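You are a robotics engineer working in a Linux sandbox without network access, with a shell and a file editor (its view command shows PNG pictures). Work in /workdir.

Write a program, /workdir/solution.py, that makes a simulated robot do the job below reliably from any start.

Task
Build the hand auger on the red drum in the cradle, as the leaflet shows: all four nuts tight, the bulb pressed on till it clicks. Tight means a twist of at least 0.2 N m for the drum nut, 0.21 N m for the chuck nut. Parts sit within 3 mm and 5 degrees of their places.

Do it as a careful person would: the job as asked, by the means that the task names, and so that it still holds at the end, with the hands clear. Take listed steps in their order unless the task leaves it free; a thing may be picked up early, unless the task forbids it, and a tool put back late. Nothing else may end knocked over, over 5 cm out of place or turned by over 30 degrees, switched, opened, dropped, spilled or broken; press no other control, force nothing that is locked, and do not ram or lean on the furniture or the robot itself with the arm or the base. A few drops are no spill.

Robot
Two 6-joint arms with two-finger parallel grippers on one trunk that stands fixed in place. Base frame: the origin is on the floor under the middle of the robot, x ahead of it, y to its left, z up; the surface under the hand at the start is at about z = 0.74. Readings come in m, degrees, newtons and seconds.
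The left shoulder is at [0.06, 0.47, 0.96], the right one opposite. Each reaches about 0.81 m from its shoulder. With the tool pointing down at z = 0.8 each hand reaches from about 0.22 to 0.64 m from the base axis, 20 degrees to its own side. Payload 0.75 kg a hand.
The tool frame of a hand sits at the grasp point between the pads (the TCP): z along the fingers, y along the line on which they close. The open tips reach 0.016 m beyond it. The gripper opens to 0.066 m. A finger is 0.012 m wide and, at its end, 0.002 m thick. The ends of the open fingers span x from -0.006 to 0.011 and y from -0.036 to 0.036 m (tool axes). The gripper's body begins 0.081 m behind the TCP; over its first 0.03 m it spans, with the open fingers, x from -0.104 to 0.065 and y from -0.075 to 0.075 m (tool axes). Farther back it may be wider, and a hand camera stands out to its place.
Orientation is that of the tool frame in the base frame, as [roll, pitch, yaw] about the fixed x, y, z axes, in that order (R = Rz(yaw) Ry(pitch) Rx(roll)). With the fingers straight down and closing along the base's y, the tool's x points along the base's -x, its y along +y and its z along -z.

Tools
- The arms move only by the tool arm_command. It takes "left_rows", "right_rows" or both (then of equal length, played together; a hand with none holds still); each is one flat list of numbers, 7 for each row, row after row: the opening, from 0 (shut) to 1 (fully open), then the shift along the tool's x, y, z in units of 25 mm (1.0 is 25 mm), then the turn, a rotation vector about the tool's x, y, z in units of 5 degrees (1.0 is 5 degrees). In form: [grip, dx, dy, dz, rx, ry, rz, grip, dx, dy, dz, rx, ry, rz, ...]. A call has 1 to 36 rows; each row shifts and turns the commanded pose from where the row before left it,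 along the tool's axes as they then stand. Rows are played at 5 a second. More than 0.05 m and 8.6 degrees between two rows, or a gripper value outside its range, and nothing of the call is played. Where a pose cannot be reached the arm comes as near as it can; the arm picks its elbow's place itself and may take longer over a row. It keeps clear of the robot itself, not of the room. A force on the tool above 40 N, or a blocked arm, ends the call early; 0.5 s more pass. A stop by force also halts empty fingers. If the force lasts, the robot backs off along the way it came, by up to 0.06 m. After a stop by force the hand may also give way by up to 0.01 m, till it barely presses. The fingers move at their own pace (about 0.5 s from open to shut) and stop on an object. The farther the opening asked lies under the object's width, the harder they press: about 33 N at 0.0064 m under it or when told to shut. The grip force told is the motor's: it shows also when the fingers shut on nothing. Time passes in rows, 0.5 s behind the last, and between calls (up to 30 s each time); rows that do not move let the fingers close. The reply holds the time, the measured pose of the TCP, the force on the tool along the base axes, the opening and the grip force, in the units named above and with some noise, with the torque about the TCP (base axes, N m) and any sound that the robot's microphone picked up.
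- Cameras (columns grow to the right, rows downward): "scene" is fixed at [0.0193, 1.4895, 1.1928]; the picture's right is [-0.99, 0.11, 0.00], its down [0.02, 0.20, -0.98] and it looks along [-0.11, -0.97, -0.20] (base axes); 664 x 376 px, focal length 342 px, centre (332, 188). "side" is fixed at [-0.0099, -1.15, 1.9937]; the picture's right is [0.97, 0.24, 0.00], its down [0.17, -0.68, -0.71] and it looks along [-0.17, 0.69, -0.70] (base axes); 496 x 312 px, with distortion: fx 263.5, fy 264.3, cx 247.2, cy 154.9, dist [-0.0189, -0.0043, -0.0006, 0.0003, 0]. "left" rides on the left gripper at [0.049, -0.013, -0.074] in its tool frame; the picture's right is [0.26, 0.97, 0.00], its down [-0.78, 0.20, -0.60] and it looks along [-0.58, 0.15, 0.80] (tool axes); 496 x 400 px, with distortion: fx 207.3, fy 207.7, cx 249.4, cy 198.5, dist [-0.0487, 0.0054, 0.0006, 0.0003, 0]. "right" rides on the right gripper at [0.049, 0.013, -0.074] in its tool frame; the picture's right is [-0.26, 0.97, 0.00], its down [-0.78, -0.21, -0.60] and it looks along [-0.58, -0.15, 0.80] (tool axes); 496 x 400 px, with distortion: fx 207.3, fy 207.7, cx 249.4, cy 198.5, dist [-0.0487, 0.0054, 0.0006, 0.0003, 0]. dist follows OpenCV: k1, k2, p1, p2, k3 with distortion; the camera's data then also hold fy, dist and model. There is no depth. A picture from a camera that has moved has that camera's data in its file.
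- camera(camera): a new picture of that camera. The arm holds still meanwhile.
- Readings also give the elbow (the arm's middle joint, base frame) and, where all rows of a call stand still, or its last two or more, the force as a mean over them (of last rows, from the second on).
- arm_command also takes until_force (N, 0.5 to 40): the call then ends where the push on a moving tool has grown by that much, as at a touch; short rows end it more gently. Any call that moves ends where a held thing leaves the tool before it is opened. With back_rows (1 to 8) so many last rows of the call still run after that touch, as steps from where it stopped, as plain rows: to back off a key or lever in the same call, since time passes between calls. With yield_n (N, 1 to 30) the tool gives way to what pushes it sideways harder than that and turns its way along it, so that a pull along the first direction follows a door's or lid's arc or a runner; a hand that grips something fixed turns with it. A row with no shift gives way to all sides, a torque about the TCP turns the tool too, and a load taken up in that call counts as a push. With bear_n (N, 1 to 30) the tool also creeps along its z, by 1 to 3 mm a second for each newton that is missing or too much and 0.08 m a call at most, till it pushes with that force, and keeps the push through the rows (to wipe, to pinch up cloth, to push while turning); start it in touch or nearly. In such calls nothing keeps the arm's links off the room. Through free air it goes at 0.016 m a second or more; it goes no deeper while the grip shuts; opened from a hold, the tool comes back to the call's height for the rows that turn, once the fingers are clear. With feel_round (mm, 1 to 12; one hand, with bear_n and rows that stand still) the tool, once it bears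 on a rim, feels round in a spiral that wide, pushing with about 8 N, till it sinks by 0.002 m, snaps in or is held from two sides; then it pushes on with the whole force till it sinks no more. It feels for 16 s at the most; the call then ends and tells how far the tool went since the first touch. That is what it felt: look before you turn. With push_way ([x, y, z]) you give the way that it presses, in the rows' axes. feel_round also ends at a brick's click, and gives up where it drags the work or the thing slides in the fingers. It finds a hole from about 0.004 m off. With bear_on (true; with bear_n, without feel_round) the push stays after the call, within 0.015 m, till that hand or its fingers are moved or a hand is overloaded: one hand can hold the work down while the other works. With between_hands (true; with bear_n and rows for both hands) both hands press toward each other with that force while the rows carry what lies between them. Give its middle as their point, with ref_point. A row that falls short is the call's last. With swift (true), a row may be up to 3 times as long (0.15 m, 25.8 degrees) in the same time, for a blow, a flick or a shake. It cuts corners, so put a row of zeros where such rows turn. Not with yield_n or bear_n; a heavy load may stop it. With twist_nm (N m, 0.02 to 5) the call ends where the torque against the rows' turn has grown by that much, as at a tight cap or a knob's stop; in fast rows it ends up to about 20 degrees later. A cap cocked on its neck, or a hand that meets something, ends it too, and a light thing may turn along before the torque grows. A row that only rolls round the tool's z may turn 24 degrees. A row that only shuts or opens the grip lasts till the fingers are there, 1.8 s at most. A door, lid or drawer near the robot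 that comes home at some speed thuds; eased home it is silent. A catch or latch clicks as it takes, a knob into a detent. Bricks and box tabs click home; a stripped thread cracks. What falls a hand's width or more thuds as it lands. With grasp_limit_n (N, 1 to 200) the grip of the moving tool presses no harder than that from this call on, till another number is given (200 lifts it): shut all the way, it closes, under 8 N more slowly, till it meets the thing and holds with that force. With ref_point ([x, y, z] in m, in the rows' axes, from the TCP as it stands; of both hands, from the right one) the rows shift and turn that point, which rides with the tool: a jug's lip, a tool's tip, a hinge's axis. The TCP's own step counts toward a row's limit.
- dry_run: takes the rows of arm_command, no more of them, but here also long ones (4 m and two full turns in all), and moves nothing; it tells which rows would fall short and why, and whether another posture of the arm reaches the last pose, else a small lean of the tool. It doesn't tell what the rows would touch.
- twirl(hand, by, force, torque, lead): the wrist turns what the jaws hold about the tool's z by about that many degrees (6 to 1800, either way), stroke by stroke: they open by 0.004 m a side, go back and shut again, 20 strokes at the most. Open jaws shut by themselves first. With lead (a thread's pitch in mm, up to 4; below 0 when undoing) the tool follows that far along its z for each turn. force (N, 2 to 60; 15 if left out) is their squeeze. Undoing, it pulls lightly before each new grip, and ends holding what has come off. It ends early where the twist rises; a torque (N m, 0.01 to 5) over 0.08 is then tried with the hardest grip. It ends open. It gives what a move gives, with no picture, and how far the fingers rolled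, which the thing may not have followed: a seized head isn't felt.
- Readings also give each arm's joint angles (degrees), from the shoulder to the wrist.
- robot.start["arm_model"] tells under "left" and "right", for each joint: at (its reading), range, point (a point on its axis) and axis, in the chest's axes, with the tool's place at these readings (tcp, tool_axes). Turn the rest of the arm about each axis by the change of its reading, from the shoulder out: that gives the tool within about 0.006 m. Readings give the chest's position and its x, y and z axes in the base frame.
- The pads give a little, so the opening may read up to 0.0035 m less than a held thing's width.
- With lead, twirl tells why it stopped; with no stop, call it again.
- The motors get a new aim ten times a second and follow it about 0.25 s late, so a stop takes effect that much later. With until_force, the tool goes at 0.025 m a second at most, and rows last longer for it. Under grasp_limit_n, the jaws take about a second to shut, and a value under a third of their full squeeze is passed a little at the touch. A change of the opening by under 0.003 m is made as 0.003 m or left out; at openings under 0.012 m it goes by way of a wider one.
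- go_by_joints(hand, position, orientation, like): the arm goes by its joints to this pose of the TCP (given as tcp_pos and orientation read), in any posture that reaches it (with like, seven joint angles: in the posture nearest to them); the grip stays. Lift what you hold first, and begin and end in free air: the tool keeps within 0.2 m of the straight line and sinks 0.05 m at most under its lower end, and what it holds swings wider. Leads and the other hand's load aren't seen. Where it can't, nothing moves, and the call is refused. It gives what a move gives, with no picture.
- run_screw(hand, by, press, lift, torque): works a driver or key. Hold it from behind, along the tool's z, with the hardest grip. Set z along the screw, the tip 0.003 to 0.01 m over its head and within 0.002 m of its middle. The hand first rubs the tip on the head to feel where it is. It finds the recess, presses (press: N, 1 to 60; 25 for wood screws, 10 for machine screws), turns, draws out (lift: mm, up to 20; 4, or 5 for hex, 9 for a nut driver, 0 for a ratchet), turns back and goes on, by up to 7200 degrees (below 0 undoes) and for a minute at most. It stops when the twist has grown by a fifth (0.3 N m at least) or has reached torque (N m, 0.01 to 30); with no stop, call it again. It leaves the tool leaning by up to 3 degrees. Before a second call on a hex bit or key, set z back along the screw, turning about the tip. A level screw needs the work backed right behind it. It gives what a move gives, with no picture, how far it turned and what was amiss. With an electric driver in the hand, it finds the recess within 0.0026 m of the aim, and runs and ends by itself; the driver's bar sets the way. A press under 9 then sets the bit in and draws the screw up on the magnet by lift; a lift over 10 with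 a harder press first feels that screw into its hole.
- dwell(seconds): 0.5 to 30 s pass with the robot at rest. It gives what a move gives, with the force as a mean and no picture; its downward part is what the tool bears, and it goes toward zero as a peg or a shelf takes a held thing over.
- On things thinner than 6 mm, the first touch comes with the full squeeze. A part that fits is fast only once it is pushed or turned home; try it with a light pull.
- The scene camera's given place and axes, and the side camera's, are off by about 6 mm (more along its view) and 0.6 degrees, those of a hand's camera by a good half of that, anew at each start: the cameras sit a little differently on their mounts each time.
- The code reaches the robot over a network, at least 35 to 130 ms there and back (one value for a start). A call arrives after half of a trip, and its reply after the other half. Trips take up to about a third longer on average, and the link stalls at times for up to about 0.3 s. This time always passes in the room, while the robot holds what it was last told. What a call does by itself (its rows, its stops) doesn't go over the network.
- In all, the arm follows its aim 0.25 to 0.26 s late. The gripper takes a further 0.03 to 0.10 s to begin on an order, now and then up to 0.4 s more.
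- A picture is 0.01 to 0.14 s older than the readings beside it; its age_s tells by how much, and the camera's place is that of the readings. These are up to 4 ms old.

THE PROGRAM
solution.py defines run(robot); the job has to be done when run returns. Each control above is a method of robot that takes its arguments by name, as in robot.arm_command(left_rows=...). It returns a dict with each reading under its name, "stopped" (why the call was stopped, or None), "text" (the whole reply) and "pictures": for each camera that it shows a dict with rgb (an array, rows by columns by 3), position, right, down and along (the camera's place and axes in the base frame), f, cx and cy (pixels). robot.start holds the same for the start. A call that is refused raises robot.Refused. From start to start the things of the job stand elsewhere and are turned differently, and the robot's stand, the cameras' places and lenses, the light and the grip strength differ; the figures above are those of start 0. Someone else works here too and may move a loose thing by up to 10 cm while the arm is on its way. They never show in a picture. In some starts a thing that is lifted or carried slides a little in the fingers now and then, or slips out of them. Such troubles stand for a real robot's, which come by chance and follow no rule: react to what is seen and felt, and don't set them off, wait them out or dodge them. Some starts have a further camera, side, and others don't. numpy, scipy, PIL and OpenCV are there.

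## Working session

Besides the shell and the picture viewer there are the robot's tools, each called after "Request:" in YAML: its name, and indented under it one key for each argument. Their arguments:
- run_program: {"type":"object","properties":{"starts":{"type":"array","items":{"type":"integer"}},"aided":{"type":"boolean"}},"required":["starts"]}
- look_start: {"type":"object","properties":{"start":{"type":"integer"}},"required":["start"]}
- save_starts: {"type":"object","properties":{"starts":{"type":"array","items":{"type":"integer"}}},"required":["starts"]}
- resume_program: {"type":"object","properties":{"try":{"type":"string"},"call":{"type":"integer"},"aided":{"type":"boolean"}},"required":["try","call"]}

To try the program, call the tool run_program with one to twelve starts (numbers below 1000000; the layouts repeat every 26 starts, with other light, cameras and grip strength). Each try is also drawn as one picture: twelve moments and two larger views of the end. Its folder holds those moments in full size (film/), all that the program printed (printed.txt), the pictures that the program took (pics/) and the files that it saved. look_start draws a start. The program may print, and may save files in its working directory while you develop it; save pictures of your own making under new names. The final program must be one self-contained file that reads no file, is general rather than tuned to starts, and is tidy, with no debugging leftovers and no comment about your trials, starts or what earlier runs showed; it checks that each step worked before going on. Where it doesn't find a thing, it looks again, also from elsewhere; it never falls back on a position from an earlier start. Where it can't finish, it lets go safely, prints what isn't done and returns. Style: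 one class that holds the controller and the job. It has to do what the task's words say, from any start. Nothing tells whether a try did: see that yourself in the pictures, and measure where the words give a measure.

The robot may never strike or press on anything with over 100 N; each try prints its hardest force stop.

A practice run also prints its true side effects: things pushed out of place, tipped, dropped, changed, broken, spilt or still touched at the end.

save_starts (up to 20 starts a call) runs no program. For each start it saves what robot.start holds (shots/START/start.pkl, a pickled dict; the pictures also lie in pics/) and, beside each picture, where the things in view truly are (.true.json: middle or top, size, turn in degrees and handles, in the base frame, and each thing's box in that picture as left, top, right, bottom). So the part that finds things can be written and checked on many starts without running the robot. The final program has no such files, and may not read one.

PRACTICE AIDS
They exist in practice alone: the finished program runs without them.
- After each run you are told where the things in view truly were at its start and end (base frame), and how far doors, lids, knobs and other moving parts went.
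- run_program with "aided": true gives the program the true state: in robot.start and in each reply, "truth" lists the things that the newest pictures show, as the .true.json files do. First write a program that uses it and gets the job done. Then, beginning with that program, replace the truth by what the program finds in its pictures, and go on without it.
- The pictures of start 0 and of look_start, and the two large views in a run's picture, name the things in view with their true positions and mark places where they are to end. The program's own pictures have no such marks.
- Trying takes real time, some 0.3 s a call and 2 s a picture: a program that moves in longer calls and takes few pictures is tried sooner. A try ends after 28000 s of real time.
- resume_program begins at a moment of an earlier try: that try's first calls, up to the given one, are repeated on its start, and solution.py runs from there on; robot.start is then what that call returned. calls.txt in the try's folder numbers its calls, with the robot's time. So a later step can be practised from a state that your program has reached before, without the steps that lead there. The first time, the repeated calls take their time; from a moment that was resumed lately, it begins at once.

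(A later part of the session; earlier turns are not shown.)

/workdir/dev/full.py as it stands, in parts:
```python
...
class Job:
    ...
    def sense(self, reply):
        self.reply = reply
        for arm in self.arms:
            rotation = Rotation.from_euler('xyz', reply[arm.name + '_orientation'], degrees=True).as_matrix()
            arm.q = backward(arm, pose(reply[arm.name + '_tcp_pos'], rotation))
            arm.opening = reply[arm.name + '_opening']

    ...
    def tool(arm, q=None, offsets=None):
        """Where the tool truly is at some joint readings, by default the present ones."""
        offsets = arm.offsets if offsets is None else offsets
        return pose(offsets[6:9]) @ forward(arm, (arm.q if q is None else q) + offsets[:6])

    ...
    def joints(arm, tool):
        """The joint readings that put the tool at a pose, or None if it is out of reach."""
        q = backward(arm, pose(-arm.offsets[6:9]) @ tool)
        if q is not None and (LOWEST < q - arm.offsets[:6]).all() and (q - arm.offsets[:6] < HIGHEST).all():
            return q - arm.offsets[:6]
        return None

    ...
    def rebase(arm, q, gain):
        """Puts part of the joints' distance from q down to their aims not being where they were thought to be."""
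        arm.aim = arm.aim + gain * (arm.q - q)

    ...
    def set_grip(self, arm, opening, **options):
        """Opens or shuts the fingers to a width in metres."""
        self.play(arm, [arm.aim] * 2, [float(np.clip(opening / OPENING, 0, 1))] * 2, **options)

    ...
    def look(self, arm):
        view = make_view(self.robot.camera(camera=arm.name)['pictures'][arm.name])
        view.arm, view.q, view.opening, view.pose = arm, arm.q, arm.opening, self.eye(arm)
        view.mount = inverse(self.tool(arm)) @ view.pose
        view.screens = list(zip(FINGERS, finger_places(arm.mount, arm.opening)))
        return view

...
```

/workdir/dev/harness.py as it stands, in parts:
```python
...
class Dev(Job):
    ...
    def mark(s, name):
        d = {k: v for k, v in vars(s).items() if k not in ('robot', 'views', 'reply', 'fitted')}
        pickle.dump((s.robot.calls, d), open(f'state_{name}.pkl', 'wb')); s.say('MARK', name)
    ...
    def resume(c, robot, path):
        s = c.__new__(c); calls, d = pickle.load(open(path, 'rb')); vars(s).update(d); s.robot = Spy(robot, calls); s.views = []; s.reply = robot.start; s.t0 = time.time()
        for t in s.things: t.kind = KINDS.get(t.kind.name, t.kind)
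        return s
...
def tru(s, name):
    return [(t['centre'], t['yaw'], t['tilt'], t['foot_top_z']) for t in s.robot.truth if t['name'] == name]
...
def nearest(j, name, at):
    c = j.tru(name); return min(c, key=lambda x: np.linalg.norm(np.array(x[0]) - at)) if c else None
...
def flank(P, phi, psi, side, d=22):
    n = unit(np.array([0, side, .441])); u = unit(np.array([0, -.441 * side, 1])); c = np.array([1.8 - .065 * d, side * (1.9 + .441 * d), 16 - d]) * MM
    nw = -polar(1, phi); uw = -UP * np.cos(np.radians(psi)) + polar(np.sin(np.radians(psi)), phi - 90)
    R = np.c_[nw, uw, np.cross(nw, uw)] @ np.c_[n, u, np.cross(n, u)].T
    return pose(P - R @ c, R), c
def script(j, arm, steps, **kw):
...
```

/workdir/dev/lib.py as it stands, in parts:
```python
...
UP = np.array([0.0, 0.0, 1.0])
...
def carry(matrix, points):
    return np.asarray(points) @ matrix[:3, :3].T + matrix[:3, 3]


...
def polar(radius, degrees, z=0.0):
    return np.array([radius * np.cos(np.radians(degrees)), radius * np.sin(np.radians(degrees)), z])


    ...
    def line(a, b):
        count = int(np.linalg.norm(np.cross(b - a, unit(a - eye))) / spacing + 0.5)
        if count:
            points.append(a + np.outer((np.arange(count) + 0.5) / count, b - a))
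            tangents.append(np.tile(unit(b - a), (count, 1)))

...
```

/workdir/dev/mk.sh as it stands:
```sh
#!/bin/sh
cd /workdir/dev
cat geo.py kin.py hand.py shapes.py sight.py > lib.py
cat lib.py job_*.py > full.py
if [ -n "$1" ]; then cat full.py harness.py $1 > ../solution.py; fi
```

```bash
cd /workdir; cat dev/job_0.py dev/job_1.py
```

```text
# ---------------------------------------------------------------- the job

OFFSET_SPREAD = np.array([1.5, 1.5, 2, 3, 3, 3, 0.006, 0.006, 0.006, 0.25, 0.25, 0.25])


class Trouble(Exception):
    """A step that did not work out."""


class Job:
    """The controller of the two arms and the steps of building the auger."""

    def __init__(self, robot):
        self.robot = robot
        self.arms = [Bag(name=name, side=side, shoulder=np.array([0.06, 0.47 * side, 0.96]), grip=1.0, way=np.zeros(6),
                         offsets=np.zeros(12), held=None) for name, side in (('left', 1), ('right', -1))]
        self.things, self.sightings, self.drum = [], [], None
        self.sense(robot.start)
        for arm in self.arms:
            self.reckon(arm)
            arm.mount = inverse(forward(arm, arm.q)) @ make_view(robot.start['pictures'][arm.name]).pose

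    # ------------------------------------------------------------ moving

    def sense(self, reply):
        self.reply = reply
        for arm in self.arms:
            rotation = Rotation.from_euler('xyz', reply[arm.name + '_orientation'], degrees=True).as_matrix()
            arm.q = backward(arm, pose(reply[arm.name + '_tcp_pos'], rotation))
            arm.opening = reply[arm.name + '_opening']

    @staticmethod
    def tool(arm, q=None, offsets=None):
        """Where the tool truly is at some joint readings, by default the present ones."""
        offsets = arm.offsets if offsets is None else offsets
        return pose(offsets[6:9]) @ forward(arm, (arm.q if q is None else q) + offsets[:6])

    def eye(self, arm, q=None, offsets=None):
        offsets = arm.offsets if offsets is None else offsets
        return self.tool(arm, q, offsets) @ pose(rotation=spin(offsets[9:])) @ arm.mount

    @staticmethod
    def joints(arm, tool):
        """The joint readings that put the tool at a pose, or None if it is out of reach."""
        q = backward(arm, pose(-arm.offsets[6:9]) @ tool)
        if q is not None and (LOWEST < q - arm.offsets[:6]).all() and (q - arm.offsets[:6] < HIGHEST).all():
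            return q - arm.offsets[:6]
        return None

    @staticmethod
    def lead(arm, q, way, push=0.0):
        """How far the joints' aims must lie beyond their places, against weight and friction and to push with a force."""
        levers = np.degrees(jacobian(arm, q)[:3])
        load = levers.T @ (UP * (arm.held.kind.weight if arm.held else 0) + push)
        return levers[2] * SAG + (load + way * np.maximum(FRICTION + 0.2 * load * np.sign(levers[2]), 0)) / STIFFNESS

    def reckon(self, arm):
        """Finds the joints' aims from the motors' torques, after a call that has moved them by itself."""
        force, torque = (np.array(self.reply[arm.name + name]) for name in ('_force', '_ft_torque'))
        slope = jacobian(arm, arm.q, (0, 0, -HAND))
        torques = -np.r_[np.degrees(slope[:3, :3]).T @ force, slope[3:, 3:].T @ torque]
        arm.aim = arm.q + np.degrees(jacobian(arm, arm.q)[2]) * SAG + (torques - IDLE_TORQUE) / STIFFNESS
        arm.way = np.zeros(6)

    def play(self, arm, aims, grips=None, **options):
        """Sends aims for the joints as rows; tells whether all of them were played."""
        rows, last = [], arm.aim
        for aim, grip in zip(aims, grips or [arm.grip] * len(aims)):
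            distance, angle = apart(forward(arm, last), forward(arm, aim))
            stages = np.linspace(last, aim, int(max(distance / 0.04, angle / 7.5)) + 2)
            for a, b in zip(stages, stages[1:]):
                step = inverse(forward(arm, a)) @ forward(arm, b)
                rows.append([grip, *step[:3, 3] / 0.025, *spin_of(step[:3, :3]) / 5])
            last, arm.grip = aim, grip
        arm.aim = last
        for first in range(0, len(rows), 36):
            flat = [float(value) for row in rows[first:first + 36] for value in row]
            self.sense(self.robot.arm_command(**{arm.name + '_rows': flat}, **options))
            if self.reply['stopped']:
                self.reckon(arm)
                return False
        return True

    def follow(self, arm, path, pace=0.03, rest=1, free=True, **options):
        """Leads the arm through joint readings, by pace metres a row at the most."""
        aims, last = [], arm.q
        for q in path:
            distance, angle = apart(forward(arm, last), forward(arm, q))
            arm.way = np.tanh((q - last) / ONSET)
            count = int(max(distance / pace, angle / 6, abs(q - last).max() / 6)) + 1
            aims += [stage + self.lead(arm, stage, arm.way) for stage in np.linspace(last, q, count + 1)[1:]]
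            last = q
        done = self.play(arm, aims + aims[-1:] * rest, **options)
        if free and done:
            self.rebase(arm, last, 0.7)
        return done

    @staticmethod
    def rebase(arm, q, gain):
        """Puts part of the joints' distance from q down to their aims not being where they were thought to be."""
        arm.aim = arm.aim + gain * (arm.q - q)

    def straight(self, arm, start, end, step=0.02):
        """Joint readings along a straight line of the tool, or None if part of it is out of reach."""
        distance, angle = apart(start, end)
        count = int(max(distance / step, angle / 6)) + 1
        path = [self.joints(arm, between(start, end, (k + 1) / count)) for k in range(count)]
        return None if any(q is None for q in path) else path

    def line(self, arm, tool, pace=0.02, **options):
        path = self.straight(arm, self.tool(arm), tool, pace)
        if path is None:
            raise Trouble('a straight way is out of reach')
        return self.follow(arm, path, 1.1 * pace, **options)

    def miss(self, arm, tool, point):
        """The shift of a point of the tool, and the turn, that lead to a pose."""
        now = self.tool(arm)
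        return np.r_[carry(tool, point) - carry(now, point), spin_of(tool[:3, :3] @ now[:3, :3].T)]

    def trim(self, arm, tool, point, upright=0.3, turning=(0.5, 0.5, 0.5), push=0.0):
        """One fine move toward a pose; the shoulder, whose friction is large, turns back only where it must."""
        weights = np.r_[1 / MM, 1 / MM, upright / MM, turning]
        slope, miss = jacobian(arm, arm.q + arm.offsets[:6], point) * weights[:, None], self.miss(arm, tool, point) * weights
        step, spared = (np.linalg.solve(slope.T @ slope + np.diag(reluctance), slope.T @ miss)
                        for reluctance in ([0.1] * 6, [0.1, 1e6, 0.1, 0.1, 0.1, 0.1]))
        way = np.tanh(step / ONSET)
        if step[1] * arm.way[1] <= 0 and np.linalg.norm(miss - slope @ spared) < 1:
            step, way = spared, np.tanh(spared / ONSET)
            way[1] = 0.5 * np.sign(arm.way[1])
        q, arm.way = arm.q + step, way
        self.play(arm, [q + self.lead(arm, q, way, push)] * 2)
        return q

    def settle(self, arm, tool, point=PAD, across=0.5 * MM, along=1.5 * MM, tries=5, **options):
        """Corrects the arm in free air till a point of the tool is at its place; tells how far off it is sideways."""
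        for attempt in range(tries):
            self.rebase(arm, self.trim(arm, tool, point, 0.7 * across / along, **options), 0.4)
            miss = self.miss(arm, tool, point)
            if np.hypot(*miss[:2]) < across and abs(miss[2]) < along:
                break
        return np.hypot(*miss[:2])

    def set_grip(self, arm, opening, **options):
        """Opens or shuts the fingers to a width in metres."""
        self.play(arm, [arm.aim] * 2, [float(np.clip(opening / OPENING, 0, 1))] * 2, **options)

    # ------------------------------------------------------------ keeping clear

    def posts(self, but=()):
        """The upright cylinders (x, y, radius, foot, top) that hold the known things."""
        rows = [np.c_[carry(thing.place, thing.kind.posts * [1, 1, 0, 0, 0] @ np.eye(5, 3))[:, :2], thing.kind.posts[:, 2],
                      thing.kind.posts[:, 3:] + thing.place[2, 3]]
                for thing in self.things if not any(thing is other for other in but)]
        return np.vstack(rows + [np.zeros((0, 5))])

    @staticmethod
    def clearance(points, posts):
        """How far some points are from the table, the leaflets behind it, the robot's stand and the posts."""
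        x, z = points[:, 0], points[:, 2]
        room = min(z.min() - TABLE, 0.8 * (0.75 + 0.72 * (z - TABLE) - x).min(), np.maximum(x - 0.165, z - 0.9).min())
        low, high = points.min(0) - 0.03, points.max(0) + 0.03
        near = ((posts[:, :2] + posts[:, 2:3] > low[:2]) & (posts[:, :2] - posts[:, 2:3] < high[:2])).all(1)
        posts = posts[near & (posts[:, 4] > low[2])]
        points = points[points[:, 2] < posts[:, 4].max(initial=0) + 0.03, None]
        radial = np.hypot(points[..., 0] - posts[:, 0], points[..., 1] - posts[:, 1]) - posts[:, 2]
        upright = np.maximum(points[..., 2] - posts[:, 4], posts[:, 3] - points[..., 2])
        return min(room, np.maximum(radial, upright).min(initial=0.03))

    def body(self, arm, opening=None):
        """Points on the hand and on what it holds, in the tool's frame."""
        points = [hand_points(arm.opening if opening is None else opening)]
        if arm.held:
            points += [carry(arm.held.grasp, [[x, y, 0] + polar(radius, angle, z) for angle in range(0, 360, 20)
                                              for z in np.linspace(foot, top, 2 + int((top - foot) / 0.02))])
                       for x, y, radius, foot, top in arm.held.kind.posts]
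        return np.vstack(points)

    def raised(self, arm, tool, height):
        """The joint readings with the tool lifted to a height, and drawn in as far as reach demands."""
        inward = unit((arm.shoulder - tool[:3, 3]) * [1, 1, 0])
        for back in np.arange(0, 0.2, 0.01):
            q = self.joints(arm, pose(UP * max(height - tool[2, 3], 0) + back * inward) @ tool)
            if q is not None:
                return q
        return self.joints(arm, tool)

    def travel(self, arm, goal, pace=0.035):
        """Takes the tool to a pose by the lowest way that is clear."""
        if self.joints(arm, goal) is None:
            raise Trouble('a place is out of reach')
        for _ in range(3):
            here, body, posts = self.tool(arm), self.body(arm), self.posts([arm.held])
            ends = [self.clearance(carry(tool, body), posts) for tool in (here, goal)]
            best = None
            for height in np.r_[0, np.arange(min(here[2, 3], goal[2, 3]) + 0.03, 1.2, 0.03)]:
                corners = [arm.q] + [self.raised(arm, tool, height) for tool in (here, goal) if tool[2, 3] < height]
                corners = [q for q in corners if q is not None] + [self.joints(arm, goal)]
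                short = 0
                for a, b in zip(corners, corners[1:]):
                    for q in np.linspace(a, b, 2 + int(abs(b - a).max() / 2))[1:]:
                        tool = self.tool(arm, q)
                        points = carry(tool, body)
                        away = [np.linalg.norm((tool - end)[:2, 3]) for end in (here, goal)]
                        need = min(0.025, *(room - MM + 0.2 * apart(tool, end)[0] for room, end in zip(ends, (here, goal))))
                        floor = min(0.83, TABLE - 0.02 + 1.5 * min(away))
                        short = max(short, need - self.clearance(points, posts), floor - points[:, 2].min())
                if best is None or short < best[0]:
                    best = short, corners[1:]
                if short <= 0:
                    break
            if self.follow(arm, best[1], pace) and apart(self.tool(arm), goal)[0] < 0.02:
                return
        raise Trouble('the arm does not get where it should')

    def park(self, arm):
        self.travel(arm, pose([0.3, 0.47 * arm.side, 1.05], attitude(0, 0)))

    # ------------------------------------------------------------ looking

    def look(self, arm):
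        view = make_view(self.robot.camera(camera=arm.name)['pictures'][arm.name])
        view.arm, view.q, view.opening, view.pose = arm, arm.q, arm.opening, self.eye(arm)
        view.mount = inverse(self.tool(arm)) @ view.pose
        view.screens = list(zip(FINGERS, finger_places(arm.mount, arm.opening)))
        return view

    def gauge_camera(self, arm):
        """Finds how the camera sits on the hand, from the fingers seen against the wall."""
        best = 0.0, arm.mount
        for azimuth, tilt in ((0, 70), (-25, 60), (15, 45)):
            self.travel(arm, pose([0.45, 0.3 * arm.side, 1.1], attitude(azimuth * arm.side, tilt)))
            views = []
            for opening in (OPENING, 0.033, 0.016):
                self.set_grip(arm, opening)
                views.append(self.look(arm))
            self.set_grip(arm, OPENING)
            mount, score = fit_mount(views, arm.mount)
            best = max(best, (score, mount), key=lambda pair: pair[0])
            if score > 0.85:
                break
        arm.mount = best[1]

    def vantage(self, arm, target, swing, tilt, roll, spot):
        """A clear tool pose that has a target at a spot of the tool's frame, or farther along the camera's ray through it."""
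        radial = heading(target - arm.shoulder)
        body, posts = self.body(arm), self.posts([arm.held])
        for farther in np.arange(1, 2.5, 0.1):
            rotation = attitude(radial + swing, tilt, roll)
            tool = pose(target - rotation @ (arm.mount[:3, 3] + farther * (spot - arm.mount[:3, 3])), rotation)
            q = self.joints(arm, tool)
            if q is not None and q[2] > 28 and self.clearance(carry(tool, body), posts) > 0.02:
                return tool
        return None

    def sight_drum(self, view, reach, yaws=(0,)):
        found = sight(view, DRUM.shape, inverse(view.pose) @ self.drum.place, reach, yaws)
        if found and found.score > 0.55:
            noise = 4 * found.covariance + np.diag(np.array([0.3 * MM] * 3 + [0.1] * 3) ** 2)
            self.sightings.append(Bag(arm=view.arm, q=view.q, place=found.place, weight=np.linalg.inv(np.linalg.cholesky(noise))))
            self.reconcile()
        return found

    def reconcile(self):
        """Finds the joints' offsets and the drum's place that best explain all sightings of the drum."""
        def misfit(x):
            drum = pose(x[24:27], turn('z', x[27]))
            rows = [x[:24] / np.tile(OFFSET_SPREAD, 2), [(x[26] - RIM) / 0.002]]
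            for seen in self.sightings:
                place = inverse(self.eye(seen.arm, seen.q, x[:12] if seen.arm.side > 0 else x[12:24])) @ drum
                change = cv2.Rodrigues(place[:3, :3] @ seen.place[:3, :3].T)[0].ravel()
                rows.append(seen.weight @ np.r_[(place - seen.place)[:3, 3], np.degrees(change)])
            return np.concatenate(rows)

        start = np.r_[self.arms[0].offsets, self.arms[1].offsets, self.drum.place[:3, 3], heading(self.drum.place[:3, 0])]
        scale = np.r_[OFFSET_SPREAD, OFFSET_SPREAD, 0.006, 0.006, 0.006, 2]
        self.fitted = least_squares(misfit, start, x_scale=scale, loss='soft_l1', f_scale=2, max_nfev=8)
        x = self.fitted.x
        self.arms[0].offsets, self.arms[1].offsets, self.drum.place = x[:12], x[12:24], pose(x[24:27], turn('z', x[27]))

    def gauge_arm(self, arm):
        """Looks at the drum from many sides, to learn how the arm's readings are off."""
        count = 0
        for swing, tilt, roll in ((0, 25, 0), (0, 10, 40), (35, 35, 0), (45, 55, 15), (0, 55, 0), (-45, 55, -15),
                                  (-35, 35, 0), (0, 15, -45), (0, 40, 0)):
            tool = self.vantage(arm, self.drum.place[:3, 3], swing, tilt, roll, np.array([0.005, 0, 0.14]))
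            if tool is not None:
                self.travel(arm, tool)
                found = self.sight_drum(self.look(arm), 40 if count < 2 else 15, np.arange(-12, 13, 4) if count < 2 else (-4, 0, 4))
                count += bool(found and found.score > 0.55)
        if count < 3:
            raise Trouble('the drum is not seen well enough')

    # ------------------------------------------------------------ handling parts

    def refine(self, thing, views, spread=(4 * MM, 4 * MM, 3 * MM), yaw=3.0, reach=12):
        """Fits a standing thing's place to some views; tells how well its edges were met."""
        shape, place = thing.kind.shape, thing.place
        anchor = UP * thing.kind.posts[0, 4] / 2
        normal, offset = np.diag(1 / np.array(spread) ** 2), np.zeros(3)
        for view in views:
            seen = inverse(view.pose) @ place
            edges = contour(view, shape, seen, view.screens)
            if len(edges.local) > 10:
                middle = carry(seen, anchor)
                ray = view.pose[:3, :3] @ rays_of(view, project(view, middle) + best_shift(view, edges, reach)[0])
                across = (np.eye(3) - np.outer(ray, ray)) * (view.focal[0] / np.linalg.norm(middle)) ** 2
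                normal += across
                offset += across @ (view.pose[:3, 3] - carry(place, anchor))

        def moved(x):
            return nudged(place, np.r_[x[:3], 0, 0, x[3]])

        found = fit(lambda x: [(view, shape, inverse(view.pose) @ moved(x), view.screens) for view in views],
                    [*spread, yaw], (4, 3, 2, 1.5, 1.5), np.r_[np.linalg.solve(normal, offset), 0])
        thing.place = moved(found.x)
        return found

    def gauge_grasp(self, arm, spread=(1.5 * MM, 0.5 * MM, 1.5 * MM, 0.5, 1.0, 0.5)):
        """Fits how the held part sits in the fingers."""
        view, thing = self.look(arm), arm.held
        pivot = pose(PAD)

        def moved(x):
            return nudged(pivot, x) @ inverse(pivot) @ thing.grasp

        found = fit(lambda x: [(view, thing.kind.shape, inverse(view.mount) @ moved(x), view.screens)], spread, (5, 4, 3, 2, 1.5, 1.5))
        thing.grasp = moved(found.x)
        return found

    @staticmethod
    def hand_at(point, azimuth, tilt, roll=0):
        """The tool's pose that has the middle of the pads at a point."""
        rotation = attitude(azimuth, tilt, roll)
        return pose(point - rotation @ PAD, rotation)

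    def lower(self, arm, goal, point, stage=0.015):
        """Lowers the tool upright onto a pose in stages; tells how far above it something stopped it."""
        while True:
            above = -self.miss(arm, goal, point)[2]
            if above < MM:
                return above
            aim = above - stage if above > 1.3 * stage else 0
            path = self.straight(arm, pose(UP * above) @ goal, pose(UP * aim) @ goal, stage / 3)
            self.follow(arm, path, free=False)
            left = -self.miss(arm, goal, point)[2]
            self.trace(arm, self.miss(arm, goal, point))
            if left - aim > max(4 * MM, 0.4 * (above - aim)):
                return left
            if aim == 0:
                return left
            self.rebase(arm, path[-1], 0.5)

    def bear(self, arm, force, rows=5, **options):
        """Pushes straight down with a force."""
        way = [float(value) for value in -self.tool(arm)[2, :3]]
        self.play(arm, [arm.aim] * rows, bear_n=force, push_way=way, **options)
        self.reckon(arm)

    def witness(self, view, arm, fixed):
        """Where a held part truly is, from a picture of the other hand that also shows some things of known place."""
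        thing = arm.held
        place, middle = self.tool(arm) @ thing.grasp, pose(fixed[0].place[:3, 3])

        def layout(x):
            eye = inverse(middle @ pose(x[6:9], spin(x[9:])) @ inverse(middle) @ view.pose)
            items = [(thing.kind.shape, eye @ nudged(place, x))] + [(other.kind.shape, eye @ other.place) for other in fixed]
            hand = [(FINGERS[k], eye @ self.tool(arm) @ pose([0, side * arm.opening / 2, 0])) for k, side in enumerate((1, -1))]
            return [(view, *item, view.screens + hand + [other for other in items if other is not item]) for item in items]

        found = fit(layout, [2 * MM] * 3 + [0.7] * 3 + [2 * MM] * 3 + [0.4] * 3)
        found.place, found.items = nudged(place, found.x), layout(found.x)
        return found
```

```bash
cd /workdir; cat dev/harness.py; cat dev/e9.py
```

```text
import pickle, time, sys, os
np.set_printoptions(precision=2, suppress=True, linewidth=170)
KINDS = {k.name: k for k in (DRUM, COIL, COVER, RING, GRIP, COLLET, NUT, CHUCK, BULB)}
NAMES = {'auger drum': DRUM, 'cable coil': COIL, 'drum cover': COVER, 'thrust ring': RING, 'pistol grip': GRIP, 'cable collet': COLLET,
         'drum nut': NUT, 'chuck nut': CHUCK, 'auger bulb': BULB}
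class Spy:
    def __init__(s, robot, calls=0):
        s.robot = robot; s.start = robot.start; s.Refused = robot.Refused; s.calls = calls; s.log = []; s.truth = robot.start.get('truth'); s.tag = ''
    def __getattr__(s, name):
        def call(**kw):
            r = getattr(s.robot, name)(**kw); s.calls += 1
            if r.get('truth') is not None and name == 'camera': s.truth = r['truth']
            s.log.append(dict(n=s.calls, name=name, kw=kw, tag=s.tag, r={k: v for k, v in r.items() if k not in ('pictures',)}))
            if r.get('stopped'): print(f'  [{s.calls}] stopped:', r['stopped'], flush=True)
            elif name != 'camera' and 'short' in r.get('text', ''): print(f'  [{s.calls}] short:', [l for l in r['text'].split('\n') if 'short' in l], flush=True)
            return r
        return call
class Dev(Job):
    def __init__(s, robot):
        s.views = []; super().__init__(Spy(robot)); s.t0 = time.time()
    def look(s, arm):
        v = super().look(arm); v.n = s.robot.calls; v.tag = s.robot.tag; v.truth = s.robot.truth
        w = Bag(**vars(v)); w.rgb = v.rgb.astype(np.uint8); w.arm = arm.name; w.screens = None; w.tool = s.tool(arm); w.mount = arm.mount; w.offsets = arm.offsets
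        w.things = [(t.kind.name, t.place.copy()) for t in s.things]; w.held = arm.held and (arm.held.kind.name, arm.held.grasp.copy())
        s.views.append(w); return v
    def say(s, *a): print(f'[{s.robot.calls} {s.reply["clock"]:.0f}s {time.time() - s.t0:.0f}]', *a, flush=True)
    def dump(s):
        pickle.dump(s.views, open('views.pkl', 'wb')); pickle.dump(s.robot.log, open('log.pkl', 'wb'))
    def mark(s, name):
        d = {k: v for k, v in vars(s).items() if k not in ('robot', 'views', 'reply', 'fitted')}
        pickle.dump((s.robot.calls, d), open(f'state_{name}.pkl', 'wb')); s.say('MARK', name)
    @classmethod
    def resume(c, robot, path):
        s = c.__new__(c); calls, d = pickle.load(open(path, 'rb')); vars(s).update(d); s.robot = Spy(robot, calls); s.views = []; s.reply = robot.start; s.t0 = time.time()
        for t in s.things: t.kind = KINDS.get(t.kind.name, t.kind)
        return s
    def layout(s):
        return s.layout_number
    def seed(s):
        for i in range(26):
            st = pickle.load(open(f'/workdir/shots/{i}/start.pkl', 'rb'))
            if np.allclose(st['left_tcp_pos'], s.robot.start['left_tcp_pos'], atol=.001): break
        else: raise Exception('no layout')
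        s.layout_number = i; seen = []
        import json, glob
        for f in glob.glob(f'/workdir/shots/{i}/pics/*.true.json'):
            for t in json.load(open(f))['things']:
                if t['name'] in NAMES and t['centre'] not in seen:
                    seen.append(t['centre']); s.things.append(Bag(kind=NAMES[t['name']], place=place_of(t)))
        s.drum = s.thing(DRUM)
    def thing(s, kind, k=0): return [t for t in s.things if t.kind is kind][k]
def place_of(t):
    k = NAMES[t['name']]; c = np.array(t['centre']); p = np.r_[c[:2], t['foot_top_z'][0]]; yaw = t['yaw']
    if k is DRUM: return pose([c[0] - .012, c[1], RIM])
    if k is COVER: yaw += 90; p -= polar(.012, yaw)
    if k is GRIP: p -= polar(.0475, yaw)
    return pose(p, turn('z', yaw))
def run(robot):
    import traceback
    out = sys.stdout; sys.stdout = open('out.txt', 'w', buffering=1)
    j = begin(robot)
    try: main(j)
    except Exception: traceback.print_exc(file=sys.stdout); print('CRASH', file=out)
    finally: j.dump(); j.say('end'); sys.stdout = out
def notes(j): return [l for l in j.reply['text'].split('\n') if not l.startswith(('left_', 'right_', 'chest', 'clock', 'left joints', 'right joints'))]
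def observe(j, arm, target, swing=0, tilt=40, far=.1):
    T = j.vantage(arm, target, swing, tilt, 0, np.array([-.02, 0, far])); j.travel(arm, T); return j.look(arm)
def trace(s, arm, miss):
    s.say('  miss', (miss[:3] * 1000).round(1), miss[3:].round(1), 'F', s.reply[arm.name + '_force'], 'open', arm.opening, s.reply.get('sound', ''))
Dev.trace = trace
def tru(s, name):
    return [(t['centre'], t['yaw'], t['tilt'], t['foot_top_z']) for t in s.robot.truth if t['name'] == name]
Dev.tru = tru
def reseed(j, arm):
    j.look(arm)
    for t in j.robot.truth:
        if t['name'] in ('cable coil', 'drum cover'): j.thing(NAMES[t['name']]).place = place_of(t)
def stance(j, arm, points, az, tilt, roll, opening, but):
    posts = j.posts(but); body = hand_points(opening); cost = 0
    for p in points:
        T = j.hand_at(p, az, tilt, roll); q = j.joints(arm, T)
        if q is None: return 99
        c = j.clearance(carry(T, body), posts)
        if c < .002: return 99
        cost = max(cost, max(0, 45 - q[2]) / 15 + max(0, 30 - q[4]) / 10 + abs(q[3]) / 90 + max(0, .015 - c) * 100)
    return cost
def take(j, arm, t, h, az, tilt, roll, opening, back=None, **kw):
    yaw = 3 if t.kind in (COVER, GRIP) else .001
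    G = lambda: j.hand_at(t.place[:3, 3] + UP * h, az, tilt, roll)
    back = UP * .04 if back is None else back
    j.set_grip(arm, opening)
    j.travel(arm, pose(back) @ G()); V = [j.look(arm)]; p0 = t.place[:3, 3]
    r = j.refine(t, V, yaw=yaw); j.say('pre', t.kind.name, (t.place[:3, 3] - p0) * 1000, round(r.score, 2), r.error[:3] * 1000)
    j.line(arm, G(), .008); j.settle(arm, G(), PAD, across=.001, along=.001, tries=3); V.append(j.look(arm)); p0 = t.place[:3, 3]
    r = j.refine(t, V, yaw=yaw, reach=6); j.say('at', (t.place[:3, 3] - p0) * 1000, np.round(r.scores, 2), r.error[:3] * 1000)
    j.settle(arm, G(), PAD, across=.001, along=.001, tries=3); j.say('off', (j.tool(arm) - G())[:3, 3] * 1000)
    t.grasp = inverse(j.tool(arm)) @ t.place; t.grasp[1, 3] -= carry(t.grasp, UP * h)[1]
    j.set_grip(arm, 0, **kw); j.set_grip(arm, 0); arm.held = t; j.say('shut', arm.opening, j.reply[arm.name + '_grip_force'])
    j.line(arm, pose(UP * .03) @ j.tool(arm), .008); regauge(j, arm)
def regauge(j, arm):
    t = arm.held; r = j.gauge_grasp(arm); W = j.tool(arm) @ t.grasp
    j.say('grasp', r.x[:3] * 1000, r.x[3:], 'score', round(r.score, 2), 'err', r.error[:3] * 1000, r.error[3:], 'world', W[:3, 3] * 1000, 'lean', np.degrees(W[:2, 2]), 'open', arm.opening,
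          [j.tru(n) for n in NAMES if NAMES[n] is t.kind])
def show(found, name):
    sys.path.insert(0, '/workdir/dev'); from dbg import overlay
    v = found.items[0][0]; cv2.imwrite(name + '.png', overlay(v, [contour(*it) for it in found.items], 700))
def where(j, arm, ref=None):
    t = arm.held; W = j.tool(arm) @ t.grasp; D = j.drum.place[:3, 3] if ref is None else ref
    j.say('foot', (W[:3, 3] - D) * 1000, 'lean', np.degrees(W[:2, 2]), 'yaw', round(wrap(heading(W[:3, 0]) - heading(j.drum.place[:3, 0]), 120), 2), j.reply[arm.name + '_force'], arm.opening, [n for n in notes(j) if not n.startswith(('taken', 'stopped'))])
def wit(j, arm, other, fixed, name=None):
    f = j.witness(j.look(other), arm, fixed); j.say('witness', f.x[:3] * 1000, f.x[3:6], 'err', f.error[:3] * 1000, f.error[3:6], 'cam', f.x[6:9] * 1000, f.x[9:], np.round(f.scores, 2))
    if name: show(f, name)
    return f
def refind(j, t):
    c = [place_of(x) for x in j.robot.truth if NAMES.get(x['name']) is t.kind]
    t.place = min(c, key=lambda p: np.linalg.norm(p[:3, 3] - t.place[:3, 3]))
def spot(j, arm, t, views=((0, 25), (-20, 30))):
    V = []
    for s, ti in views:
        T = j.vantage(arm, t.place[:3, 3], s, ti, 0, np.array([-.015, 0, .08])); j.travel(arm, T); V.append(j.look(arm)); refind(j, t)
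        r = j.refine(t, V, (.006, .006, .002), 3 if t.kind in (COVER, GRIP) else .001); j.say(t.place[:3, 3] * 1000, np.round(r.scores, 2))
def nearest(j, name, at):
    c = j.tru(name); return min(c, key=lambda x: np.linalg.norm(np.array(x[0]) - at)) if c else None
CASE = kind('case', DRUM.shape + COVER.shape, [(0, 0, 67, -18, 15)])
def local(j, arm, ref, view=None, spread=(.002, .002, .002)):
    v = view or j.look(arm); c = Bag(kind=CASE, place=j.drum.place.copy())
    if arm.held: v.screens = v.screens + [(arm.held.kind.shape, inverse(v.mount) @ arm.held.grasp)]
    pivot = pose(ref)
    def moved(x): return nudged(pivot, x) @ inverse(pivot) @ c.place
    f = fit(lambda x: [(v, CASE.shape, inverse(v.pose) @ moved(x), v.screens)], [*spread, .4, .4, 1], (4, 3, 2, 1.5, 1.5))
    f.items = [(v, CASE.shape, inverse(v.pose) @ moved(f.x), v.screens)]
    j.say('local', f.x[:3] * 1000, f.x[3:], 'score', round(f.score, 2), 'err', f.error[:3] * 1000)
    return ref + f.x[:3], f
def azimuth_of(T): return heading(T[:3, 1]) - 90
def about(P, a): return pose(P) @ pose(rotation=turn('z', a)) @ pose(-P)
def status(j, arm, S, look=True):
    r = j.reply; n = [n for n in notes(j) if not n.startswith(('taken', 'stopped')) and n]
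    if look: j.look(arm)
    T = j.tool(arm)
    j.say('az', round(azimuth_of(T), 1), 'pad', (carry(T, PAD) - S) * 1000, 'F', r[arm.name + '_force'], 'M', r[arm.name + '_ft_torque'], 'open', arm.opening, nearest(j, 'drum nut', S) if look else '', n)
def brief(j, arm, S, name='drum nut'):
    r = j.reply; n = [n for n in notes(j) if not n.startswith(('taken', 'stopped', 'stops so')) and n]
    j.look(arm); T = j.tool(arm); M = np.array(r[arm.name + '_ft_torque'])
    j.say('az %.1f' % azimuth_of(T), 'pad', ((carry(T, PAD) - S) * 1000).round(1), 'M', M, 'q6 %.2f' % (M @ T[:3, 2]), 'open', arm.opening, nearest(j, name, S), [d[:3] for d in j.tru('auger drum')], n)
TIP = np.array([.00665, 0, .016])
def tip_at(p, az, tilt, roll=0):
    R = attitude(az, tilt, roll); return pose(p - R @ TIP, R)
def pressed(j, arm, path, push, **kw):
    aims, last = [], arm.q
    for q in path:
        arm.way = np.tanh((q - last) / ONSET); aims.append(q + j.lead(arm, q, arm.way, push)); last = q
    return j.play(arm, aims, **kw)
def tipsay(j, arm, S, look=True):
    if look: j.look(arm)
    j.say('tip', ((carry(j.tool(arm), TIP) - S) * 1000).round(1), 'F', j.reply[arm.name + '_force'], 'M', j.reply[arm.name + '_ft_torque'], nearest(j, 'drum nut', S) if look else '', [d[:3] for d in j.tru('auger drum')])
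def az_range(j, arm, P, tilts=range(25, 60, 5), elbow=21, room=.0025, but=()):
    body = hand_points(.030); upper = body[body[:, 2] < -.005]; posts = j.posts(but); best = (0,)
    for tilt in tilts:
        azs = np.arange(-200, 200, 2); ok = []
        for az in azs:
            T = tip_at(P, az, tilt); q = j.joints(arm, T)
            ok.append(q is not None and q[2] > elbow and j.clearance(carry(T, upper), posts) > room)
        e = np.flatnonzero(np.diff(np.r_[0, ok, 0]))
        for s, t in zip(e[::2], e[1::2]):
            j.say('range', tilt, azs[s], azs[t - 1])
            if azs[t - 1] - azs[s] > best[0]: best = (azs[t - 1] - azs[s], tilt, azs[s], azs[t - 1])
    return best
def frame(h, bank, tilt): return turn('z', h) @ turn('x', bank) @ turn('y', -tilt) @ DOWN
def pinch(P, h, bank, tilt, r=.0125):
    R = frame(h, bank, tilt); return pose(P - UP * r * abs(np.sin(np.radians(bank))) - R @ TIP, R)
def sweep(j, arm, grip, path, rest=0, **kw):
    aims, last = [arm.aim], arm.q
    for q in path:
        arm.way = np.tanh((q - last) / ONSET); aims.append(q + j.lead(arm, q, arm.way)); last = q
    aims += aims[-1:] * rest
    return j.play(arm, aims, [grip / OPENING] * len(aims), **kw)
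def state(j, arm, S, look=False):
    r = j.reply; n = [n for n in notes(j) if not n.startswith(('taken', 'stopped', 'stops so')) and n]
    if look: j.look(arm)
    T = j.tool(arm); M = np.array(r[arm.name + '_ft_torque'])
    j.say('az %.1f' % azimuth_of(T), 'tip', ((carry(T, TIP) - S) * 1000).round(1), 'Fz', r[arm.name + '_force'][2], 'M', M, 'q6 %.2f' % (M @ T[:3, 2]), 'open', arm.opening,
          *((nearest(j, 'drum nut', S), [d[:3] for d in j.tru('auger drum')]) if look else ()), *n)
def flank(P, phi, psi, side, d=22):
    n = unit(np.array([0, side, .441])); u = unit(np.array([0, -.441 * side, 1])); c = np.array([1.8 - .065 * d, side * (1.9 + .441 * d), 16 - d]) * MM
    nw = -polar(1, phi); uw = -UP * np.cos(np.radians(psi)) + polar(np.sin(np.radians(psi)), phi - 90)
    R = np.c_[nw, uw, np.cross(nw, uw)] @ np.c_[n, u, np.cross(n, u)].T
    return pose(P - R @ c, R), c
def script(j, arm, steps, **kw):
    aims, last = [], arm.q
    for q, push in steps:
        if abs(q - last).max() > 1e-6:
            way = np.tanh((q - last) / ONSET)
            if abs(way - arm.way)[1:3].max() > .6: aims.append(last + j.lead(arm, last, way, push))
            arm.way = way
        aims.append(q + j.lead(arm, q, arm.way, push)); last = q
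    return j.play(arm, aims, **kw)
def begin(robot):
    return Dev.resume(robot,'/workdir/runs/036_start0/state_on.pkl')
def main(j):
    L,R=j.arms; j.sense(j.robot.start); L.held=None; S=j.S
    j.set_grip(L,.032); j.line(L,pose(UP*.025)@j.tool(L),.01); j.set_grip(L,0)
    phi,psi=50,48; n=polar(1,phi); tau=polar(1,phi-90)
    def F(s,gap,z): return flank(S+n*(.01245+gap)+tau*s+UP*z,phi,psi,-1)[0]
    c=flank(S,phi,psi,-1)[1]
    def Q(*a): return j.joints(L,F(*a))
    def say(look=False):
        p=carry(j.tool(L),c)-S
        if look: j.look(L)
        j.say('s %.1f gap %.1f z %.1f'%(p@tau*1000,p@n*1000-12.45,p[2]*1000),j.reply['left_force'],j.reply['left_ft_torque'],*((nearest(j,'drum nut',S),[d[:3] for d in j.tru('auger drum')]) if look else ()))
    z=-.001; a,b=-.010,.014
    j.say(Q(a,0,z),Q(b,0,z)); j.line(L,F(a,.012,.03),.015); j.line(L,F(a,.008,z),.01); j.settle(L,F(a,.005,z),c,across=.001,tries=2); say(True); j.mark('flank')
    for N in (2,3,4,6):
        f=-n*N
        script(j,L,[(Q(a,0,z),f*.5),(Q(a,0,z),f)]); say()
        script(j,L,[(Q(s,0,z),f) for s in np.linspace(a,b,4)[1:]]); say(True)
        script(j,L,[(Q(b,.003,z),0),(Q(b,.006,z),0)]+[(Q(s,.006,z),0) for s in np.linspace(b,a,3)[1:]]); say(True)
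```

```bash
cd /workdir; ls; ls tmp; cat tmp/vs.py; cat runs/039_start0/out.txt; head -40 tmp/all.txt
```

```text
dev
pics
runs
shots
solution.py
start0
tmp
A.npy
a.png
a.py
all.txt
b.png
crop.py
d1.py
d2.py
d3.py
d4.py
ditems.pkl
ditems2.pkl
f1.py
f2.py
f3.py
f4.py
g.py
id.py
j1.py
j2.py
jd.pkl
jq.py
k.py
lg.py
m.py
m0.png
m1.png
m2.png
mont.py
mounts.pkl
o.py
p1.py
p2.py
p3.py
pnp.py
q1.py
q2.py
q3.py
r1.py
r2.py
r3.py
s1.py
sh.py
tq.py
tq2.py
tq3.py
tq4.py
v.png
v1.png
v2.png
v3.png
v4.png
v_bulb.png
v_chuck.png
v_collet.png
v_grip.png
v_nut.png
v_ring.png
vs.py
zoom.py
import sys; sys.path.insert(0,'/workdir/dev')
from lib import *; from dbg import *
def views(run):
    V=pickle.load(open(f'/workdir/runs/{run}/views.pkl','rb'))
    for v in V: v.rgb=v.rgb.astype(np.float32); v.screens=list(zip(FINGERS,finger_places(v.mount,v.opening)))
    return V
if __name__=='__main__':
    V=views(sys.argv[1]); a,b=int(sys.argv[2]),int(sys.argv[3]); sc=float(sys.argv[4]) if len(sys.argv)>4 else .75
    sheet([overlay(v,[],sc,label=f'{v.n} {v.tag}') for v in V if a<=v.n<=b],'/workdir/tmp/v.png',int(3/sc+.01))
[192 295s 5] [-20.62  55.69  62.16 -65.67  42.4   70.15] [-21.4   61.15  50.98 -60.42  44.63  62.44]
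[196 300s 8] s -9.4 gap 4.6 z -0.3 [3.5, -0.2, 3.0] [-0.09, 0.12, -0.07] ([0.608, 0.1, 0.82], -77.0, 0, [0.813, 0.828]) [([0.538, 0.1, 0.787], -90.0, 0)]
[196 300s 8] MARK flank
[197 301s 9] s -10.3 gap -3.7 z -4.0 [18.9, -4.3, -6.6] [0.03, 0.1, -0.23]
[199 302s 12] s 12.5 gap -5.3 z -1.7 [-19.3, 8.4, 3.7] [-0.05, -0.13, 0.16] ([0.608, 0.097, 0.82], -89.0, 0, [0.813, 0.828]) [([0.537, 0.099, 0.787], -92.0, 0)]
[201 304s 14] s -9.9 gap 6.1 z -4.7 [18.3, -7.0, -6.5] [0.02, 0.1, -0.21] ([0.608, 0.097, 0.82], -89.0, 0, [0.813, 0.828]) [([0.537, 0.099, 0.787], -92.0, 0)]
[202 305s 15] s -10.5 gap -5.1 z -6.0 [18.6, -3.9, -7.5] [-0.11, 0.1, -0.18]
[204 306s 18] s 12.6 gap -5.3 z -2.5 [-20.1, 10.8, 3.8] [-0.05, -0.12, 0.11] ([0.608, 0.097, 0.82], -135.0, 0, [0.813, 0.828]) [([0.537, 0.099, 0.787], -92.0, 0)]
[206 308s 20] s -11.5 gap 6.7 z -3.2 [18.7, -7.0, -7.3] [0.01, 0.06, -0.2] ([0.608, 0.097, 0.82], -135.0, 0, [0.813, 0.828]) [([0.537, 0.099, 0.787], -92.0, 0)]
[207 309s 21] s -13.4 gap -6.3 z -4.4 [16.0, 0.5, -7.4] [-0.18, 0.15, -0.16]
[209 310s 24] s 9.8 gap -6.0 z -3.6 [-19.3, 13.1, 3.3] [-0.09, -0.12, 0.09] ([0.608, 0.097, 0.82], 135.0, 0, [0.813, 0.828]) [([0.537, 0.099, 0.787], -92.0, 0)]
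[211 312s 26] s -8.9 gap 6.2 z -3.8 [18.9, -6.7, -7.2] [0.03, 0.09, -0.2] ([0.608, 0.097, 0.82], 135.0, 0, [0.813, 0.828]) [([0.537, 0.099, 0.787], -92.0, 0)]
[212 313s 27] s -9.7 gap -5.3 z -3.7 [25.3, -0.1, -7.2] [0.02, 0.17, -0.2]
[214 314s 30] s 11.3 gap -6.0 z -4.3 [-18.2, 16.0, 3.6] [-0.12, -0.01, 0.03] ([0.608, 0.097, 0.82], 38.0, 0, [0.812, 0.827]) [([0.537, 0.099, 0.787], -92.0, 0)]
[216 316s 32] s -9.5 gap 6.5 z -2.5 [18.9, -7.1, -6.4] [0.01, 0.07, -0.2] ([0.608, 0.097, 0.82], 35.0, 0, [0.812, 0.827]) [([0.537, 0.099, 0.787], -92.0, 0)]
[216 316s 33] end
0 ['scene', 'right', 'left', 'side'] [0.3099, 0.1717, 1.0729] [0.3429, -0.0876, 0.9884] [-0.0, 0.0001, 0.9602]
    cable coil [0.625, 0.358, 0.838] [0.127, 0.127, 0.196] -96.0 0 0.74 {}
    drum cover [0.421, 0.311, 0.804] [0.164, 0.161, 0.128] -60.0 0 0.74 {}
    thrust ring [0.614, 0.204, 0.744] [0.042, 0.042, 0.009] 58.0 0 0.74 {}
    pistol grip [0.591, -0.093, 0.763] [0.134, 0.039, 0.046] 2.0 0 0.74 {}
    cable collet [0.393, 0.027, 0.747] [0.016, 0.016, 0.014] 149.0 0 0.74 {}
    drum nut [0.321, -0.046, 0.747] [0.025, 0.025, 0.015] -125.0 0 0.74 {}
    drum nut [0.661, -0.163, 0.747] [0.025, 0.025, 0.015] 102.0 0 0.74 {}
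    drum nut [0.53, -0.211, 0.747] [0.025, 0.025, 0.015] -40.0 0 0.74 {}
    chuck nut [0.319, -0.193, 0.758] [0.032, 0.032, 0.036] 10.0 0 0.74 {}
    auger bulb [0.412, -0.236, 0.763] [0.024, 0.024, 0.047] 11.0 0 0.74 {}
    auger parts board [0.4, -0.115, 0.749] [0.17, 0.116, 0.019] -90.0 0 0.74 {}
    auger drum [0.538, 0.1, 0.787] [0.164, 0.161, 0.07] -90.0 0 0.752 {}
    thick washer [0.407, -0.319, 0.758] [0.018, 0.018, 0.002] -90.0 0 0.757 {}
    thick washer [0.407, -0.373, 0.758] [0.018, 0.018, 0.002] -90.0 0 0.757 {}
    sleeve board [0.435, -0.4, 0.751] [0.21, 0.116, 0.023] -90.0 0 0.74 {}
    thumb nut [0.407, -0.427, 0.756] [0.025, 0.025, 0.015] -90.0 0 0.749 {}
1 ['scene', 'right', 'left', 'side'] [0.3142, 0.1629, 1.0771] [0.2805, -0.0718, 1.065] [0.0001, 0.0001, 0.96]
    cable coil [0.616, 0.353, 0.838] [0.127, 0.127, 0.196] 90.0 0 0.74 {}
    drum cover [0.421, 0.361, 0.804] [0.164, 0.161, 0.128] -60.0 0 0.74 {}
    thrust ring [0.462, -0.199, 0.744] [0.042, 0.042, 0.009] 82.0 0 0.74 {}
    pistol grip [0.592, -0.063, 0.763] [0.134, 0.039, 0.046] 100.0 0 0.74 {}
    cable collet [0.543, -0.157, 0.747] [0.016, 0.016, 0.014] -8.0 0 0.74 {}
    drum nut [0.648, 0.072, 0.747] [0.025, 0.025, 0.015] -8.0 0 0.74 {}
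    drum nut [0.391, -0.172, 0.747] [0.025, 0.025, 0.015] 112.0 0 0.74 {}
    drum nut [0.336, -0.197, 0.747] [0.025, 0.025, 0.015] 145.0 0 0.74 {}
    chuck nut [0.406, 0.197, 0.758] [0.032, 0.032, 0.036] -29.0 0 0.74 {}
    auger bulb [0.396, 0.095, 0.763] [0.024, 0.024, 0.047] -136.0 0 0.74 {}
    auger parts board [0.4, -0.065, 0.749] [0.17, 0.116, 0.019] -90.0 0 0.74 {}
    auger drum [0.538, 0.15, 0.787] [0.164, 0.161, 0.07] -90.0 0 0.752 {}
    thick washer [0.407, -0.269, 0.758] [0.018, 0.018, 0.002] -90.0 0 0.757 {}
    short sleeve [0.467, -0.269, 0.762] [0.013, 0.013, 0.027] -90.0 0 0.749 {}
    thick washer [0.407, -0.323, 0.758] [0.018, 0.018, 0.002] -90.0 0 0.757 {}
    short sleeve [0.467, -0.323, 0.762] [0.013, 0.013, 0.027] -90.0 0 0.749 {}
2 ['scene', 'right', 'left', 'side'] [0.3112, 0.1697, 1.052] [0.3449, -0.0793, 1.0144] [-0.0001, 0.0001, 0.9599]
    cable coil [0.64, 0.359, 0.838] [0.127, 0.127, 0.196] 94.0 0 0.74 {}
    drum cover [0.421, 0.311, 0.804] [0.164, 0.161, 0.128] -60.0 0 0.74 {}
    thrust ring [0.393, 0.12, 0.744] [0.042, 0.042, 0.009] 162.0 0 0.74 {}
    pistol grip [0.537, -0.121, 0.763] [0.134, 0.039, 0.046] -138.0 0 0.74 {}
    cable collet [0.356, 0.019, 0.747] [0.016, 0.016, 0.014] 40.0 0 0.74 {}
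```

View /workdir/start0/pics/000_right.png

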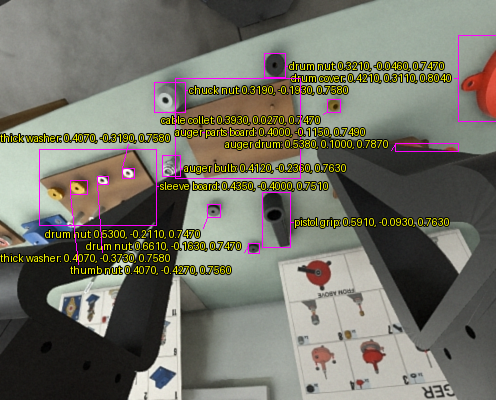

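```bash
cd /workdir; cat > dev/e10.py <<'E'
def begin(robot):
    return Dev.resume(robot,'/workdir/runs/039_start0/state_flank.pkl')
def main(j):
    L,R=j.arms; j.sense(j.robot.start); L.held=None; S=j.S
    phi,psi=50,48; n=polar(1,phi); tau=polar(1,phi-90)
    def F(s,gap,z): return flank(S+n*(.01245+gap)+tau*s+UP*z,phi,psi,-1)[0]
    c=flank(S,phi,psi,-1)[1]
    def Q(*a): return j.joints(L,F(*a))
    def say(look=False):
        p=carry(j.tool(L),c)-S
        if look: j.look(L)
        j.say('s %.1f gap %.1f z %.1f'%(p@tau*1000,p@n*1000-12.45,p[2]*1000),j.reply['left_force'],j.reply['left_ft_torque'],*((nearest(j,'drum nut',S),[d[:3] for d in j.tru('auger drum')]) if look else ()))
    z=0; a,b=-.011,.015; f=-n*5.5
    cycle=[(Q(a,-.003,z),f*.5),(Q(a,-.003,z),f)]+[(Q(s,-.003,z),f) for s in np.linspace(a,b,4)[1:]]+[(Q(b,.002,z),0),(Q(b,.004,z),0)]+[(Q(s,.004,z),0) for s in np.linspace(b,a,3)[1:]]
    for k in range(10):
        script(j,L,cycle*3); say(True); j.rebase(L,cycle[-1][0],.3)
    j.line(L,F(a,.01,.03),.015); j.set_grip(L,.029); j.mark('rolled')
E
dev/mk.sh e10.py; cat runs/031_start0/printed.txt | tail -20
```

```text
(no output)
```

Request:
resume_program:
  try: "039_start0"
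  call: 196
  aided: true

```text
start 0: the program ran to its end; ended at 375 s after 22 calls; force stops 0; side effects: none; picture: runs/040_start0/film.png
truly, at the start (base frame, m): cable coil middle [0.625, 0.358, 0.838], turned -96.0 degrees; drum cover middle [0.421, 0.311, 0.804], turned -60.0 degrees; thrust ring middle [0.614, 0.204, 0.744], turned 58.0 degrees; pistol grip middle [0.591, -0.093, 0.763], turned 2.0 degrees; cable collet middle [0.393, 0.027, 0.747], turned 149.0 degrees; drum nut middle [0.321, -0.046, 0.747], turned -125.0 degrees; drum nut middle [0.661, -0.163, 0.747], turned 102.0 degrees; drum nut middle [0.53, -0.211, 0.747], turned -40.0 degrees; chuck nut middle [0.319, -0.193, 0.758], turned 10.0 degrees; auger bulb middle [0.412, -0.236, 0.763], turned 11.0 degrees; auger parts board middle [0.4, -0.115, 0.749], turned -90.0 degrees; auger drum middle [0.538, 0.1, 0.787], turned -90.0 degrees; thick washer middle [0.407, -0.319, 0.758], turned -90.0 degrees; thick washer middle [0.407, -0.373, 0.758], turned -90.0 degrees; sleeve board middle [0.435, -0.4, 0.751], turned -90.0 degrees; thumb nut middle [0.407, -0.427, 0.756], turned -90.0 degrees
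truly, at the end (base frame, m): drum cover middle [0.537, 0.099, 0.866], turned -92.0 degrees; thrust ring middle [0.614, 0.204, 0.744], turned 58.0 degrees; pistol grip middle [0.591, -0.093, 0.763], turned 2.0 degrees; drum nut middle [0.608, 0.097, 0.814], turned -87.0 degrees; drum nut middle [0.53, -0.211, 0.747], turned -40.0 degrees; chuck nut middle [0.319, -0.193, 0.758], turned 10.0 degrees; auger bulb middle [0.412, -0.236, 0.763], turned 11.0 degrees; auger drum middle [0.537, 0.099, 0.787], turned -92.0 degrees; leaflet middle [0.83, 0.092, 0.873], turned -89.0 degrees; thumb nut middle [0.407, -0.481, 0.756], turned -90.0 degrees; thumb nut middle [0.407, -0.427, 0.756], turned -90.0 degrees; thick washer middle [0.407, -0.373, 0.758], turned -90.0 degrees; long sleeve middle [0.467, -0.481, 0.766], turned -90.0 degrees; long sleeve middle [0.467, -0.427, 0.766], turned -90.0 degrees; sleeve board middle [0.435, -0.4, 0.751], turned -90.0 degrees; auger parts board middle [0.4, -0.115, 0.749], turned -90.0 degrees
```

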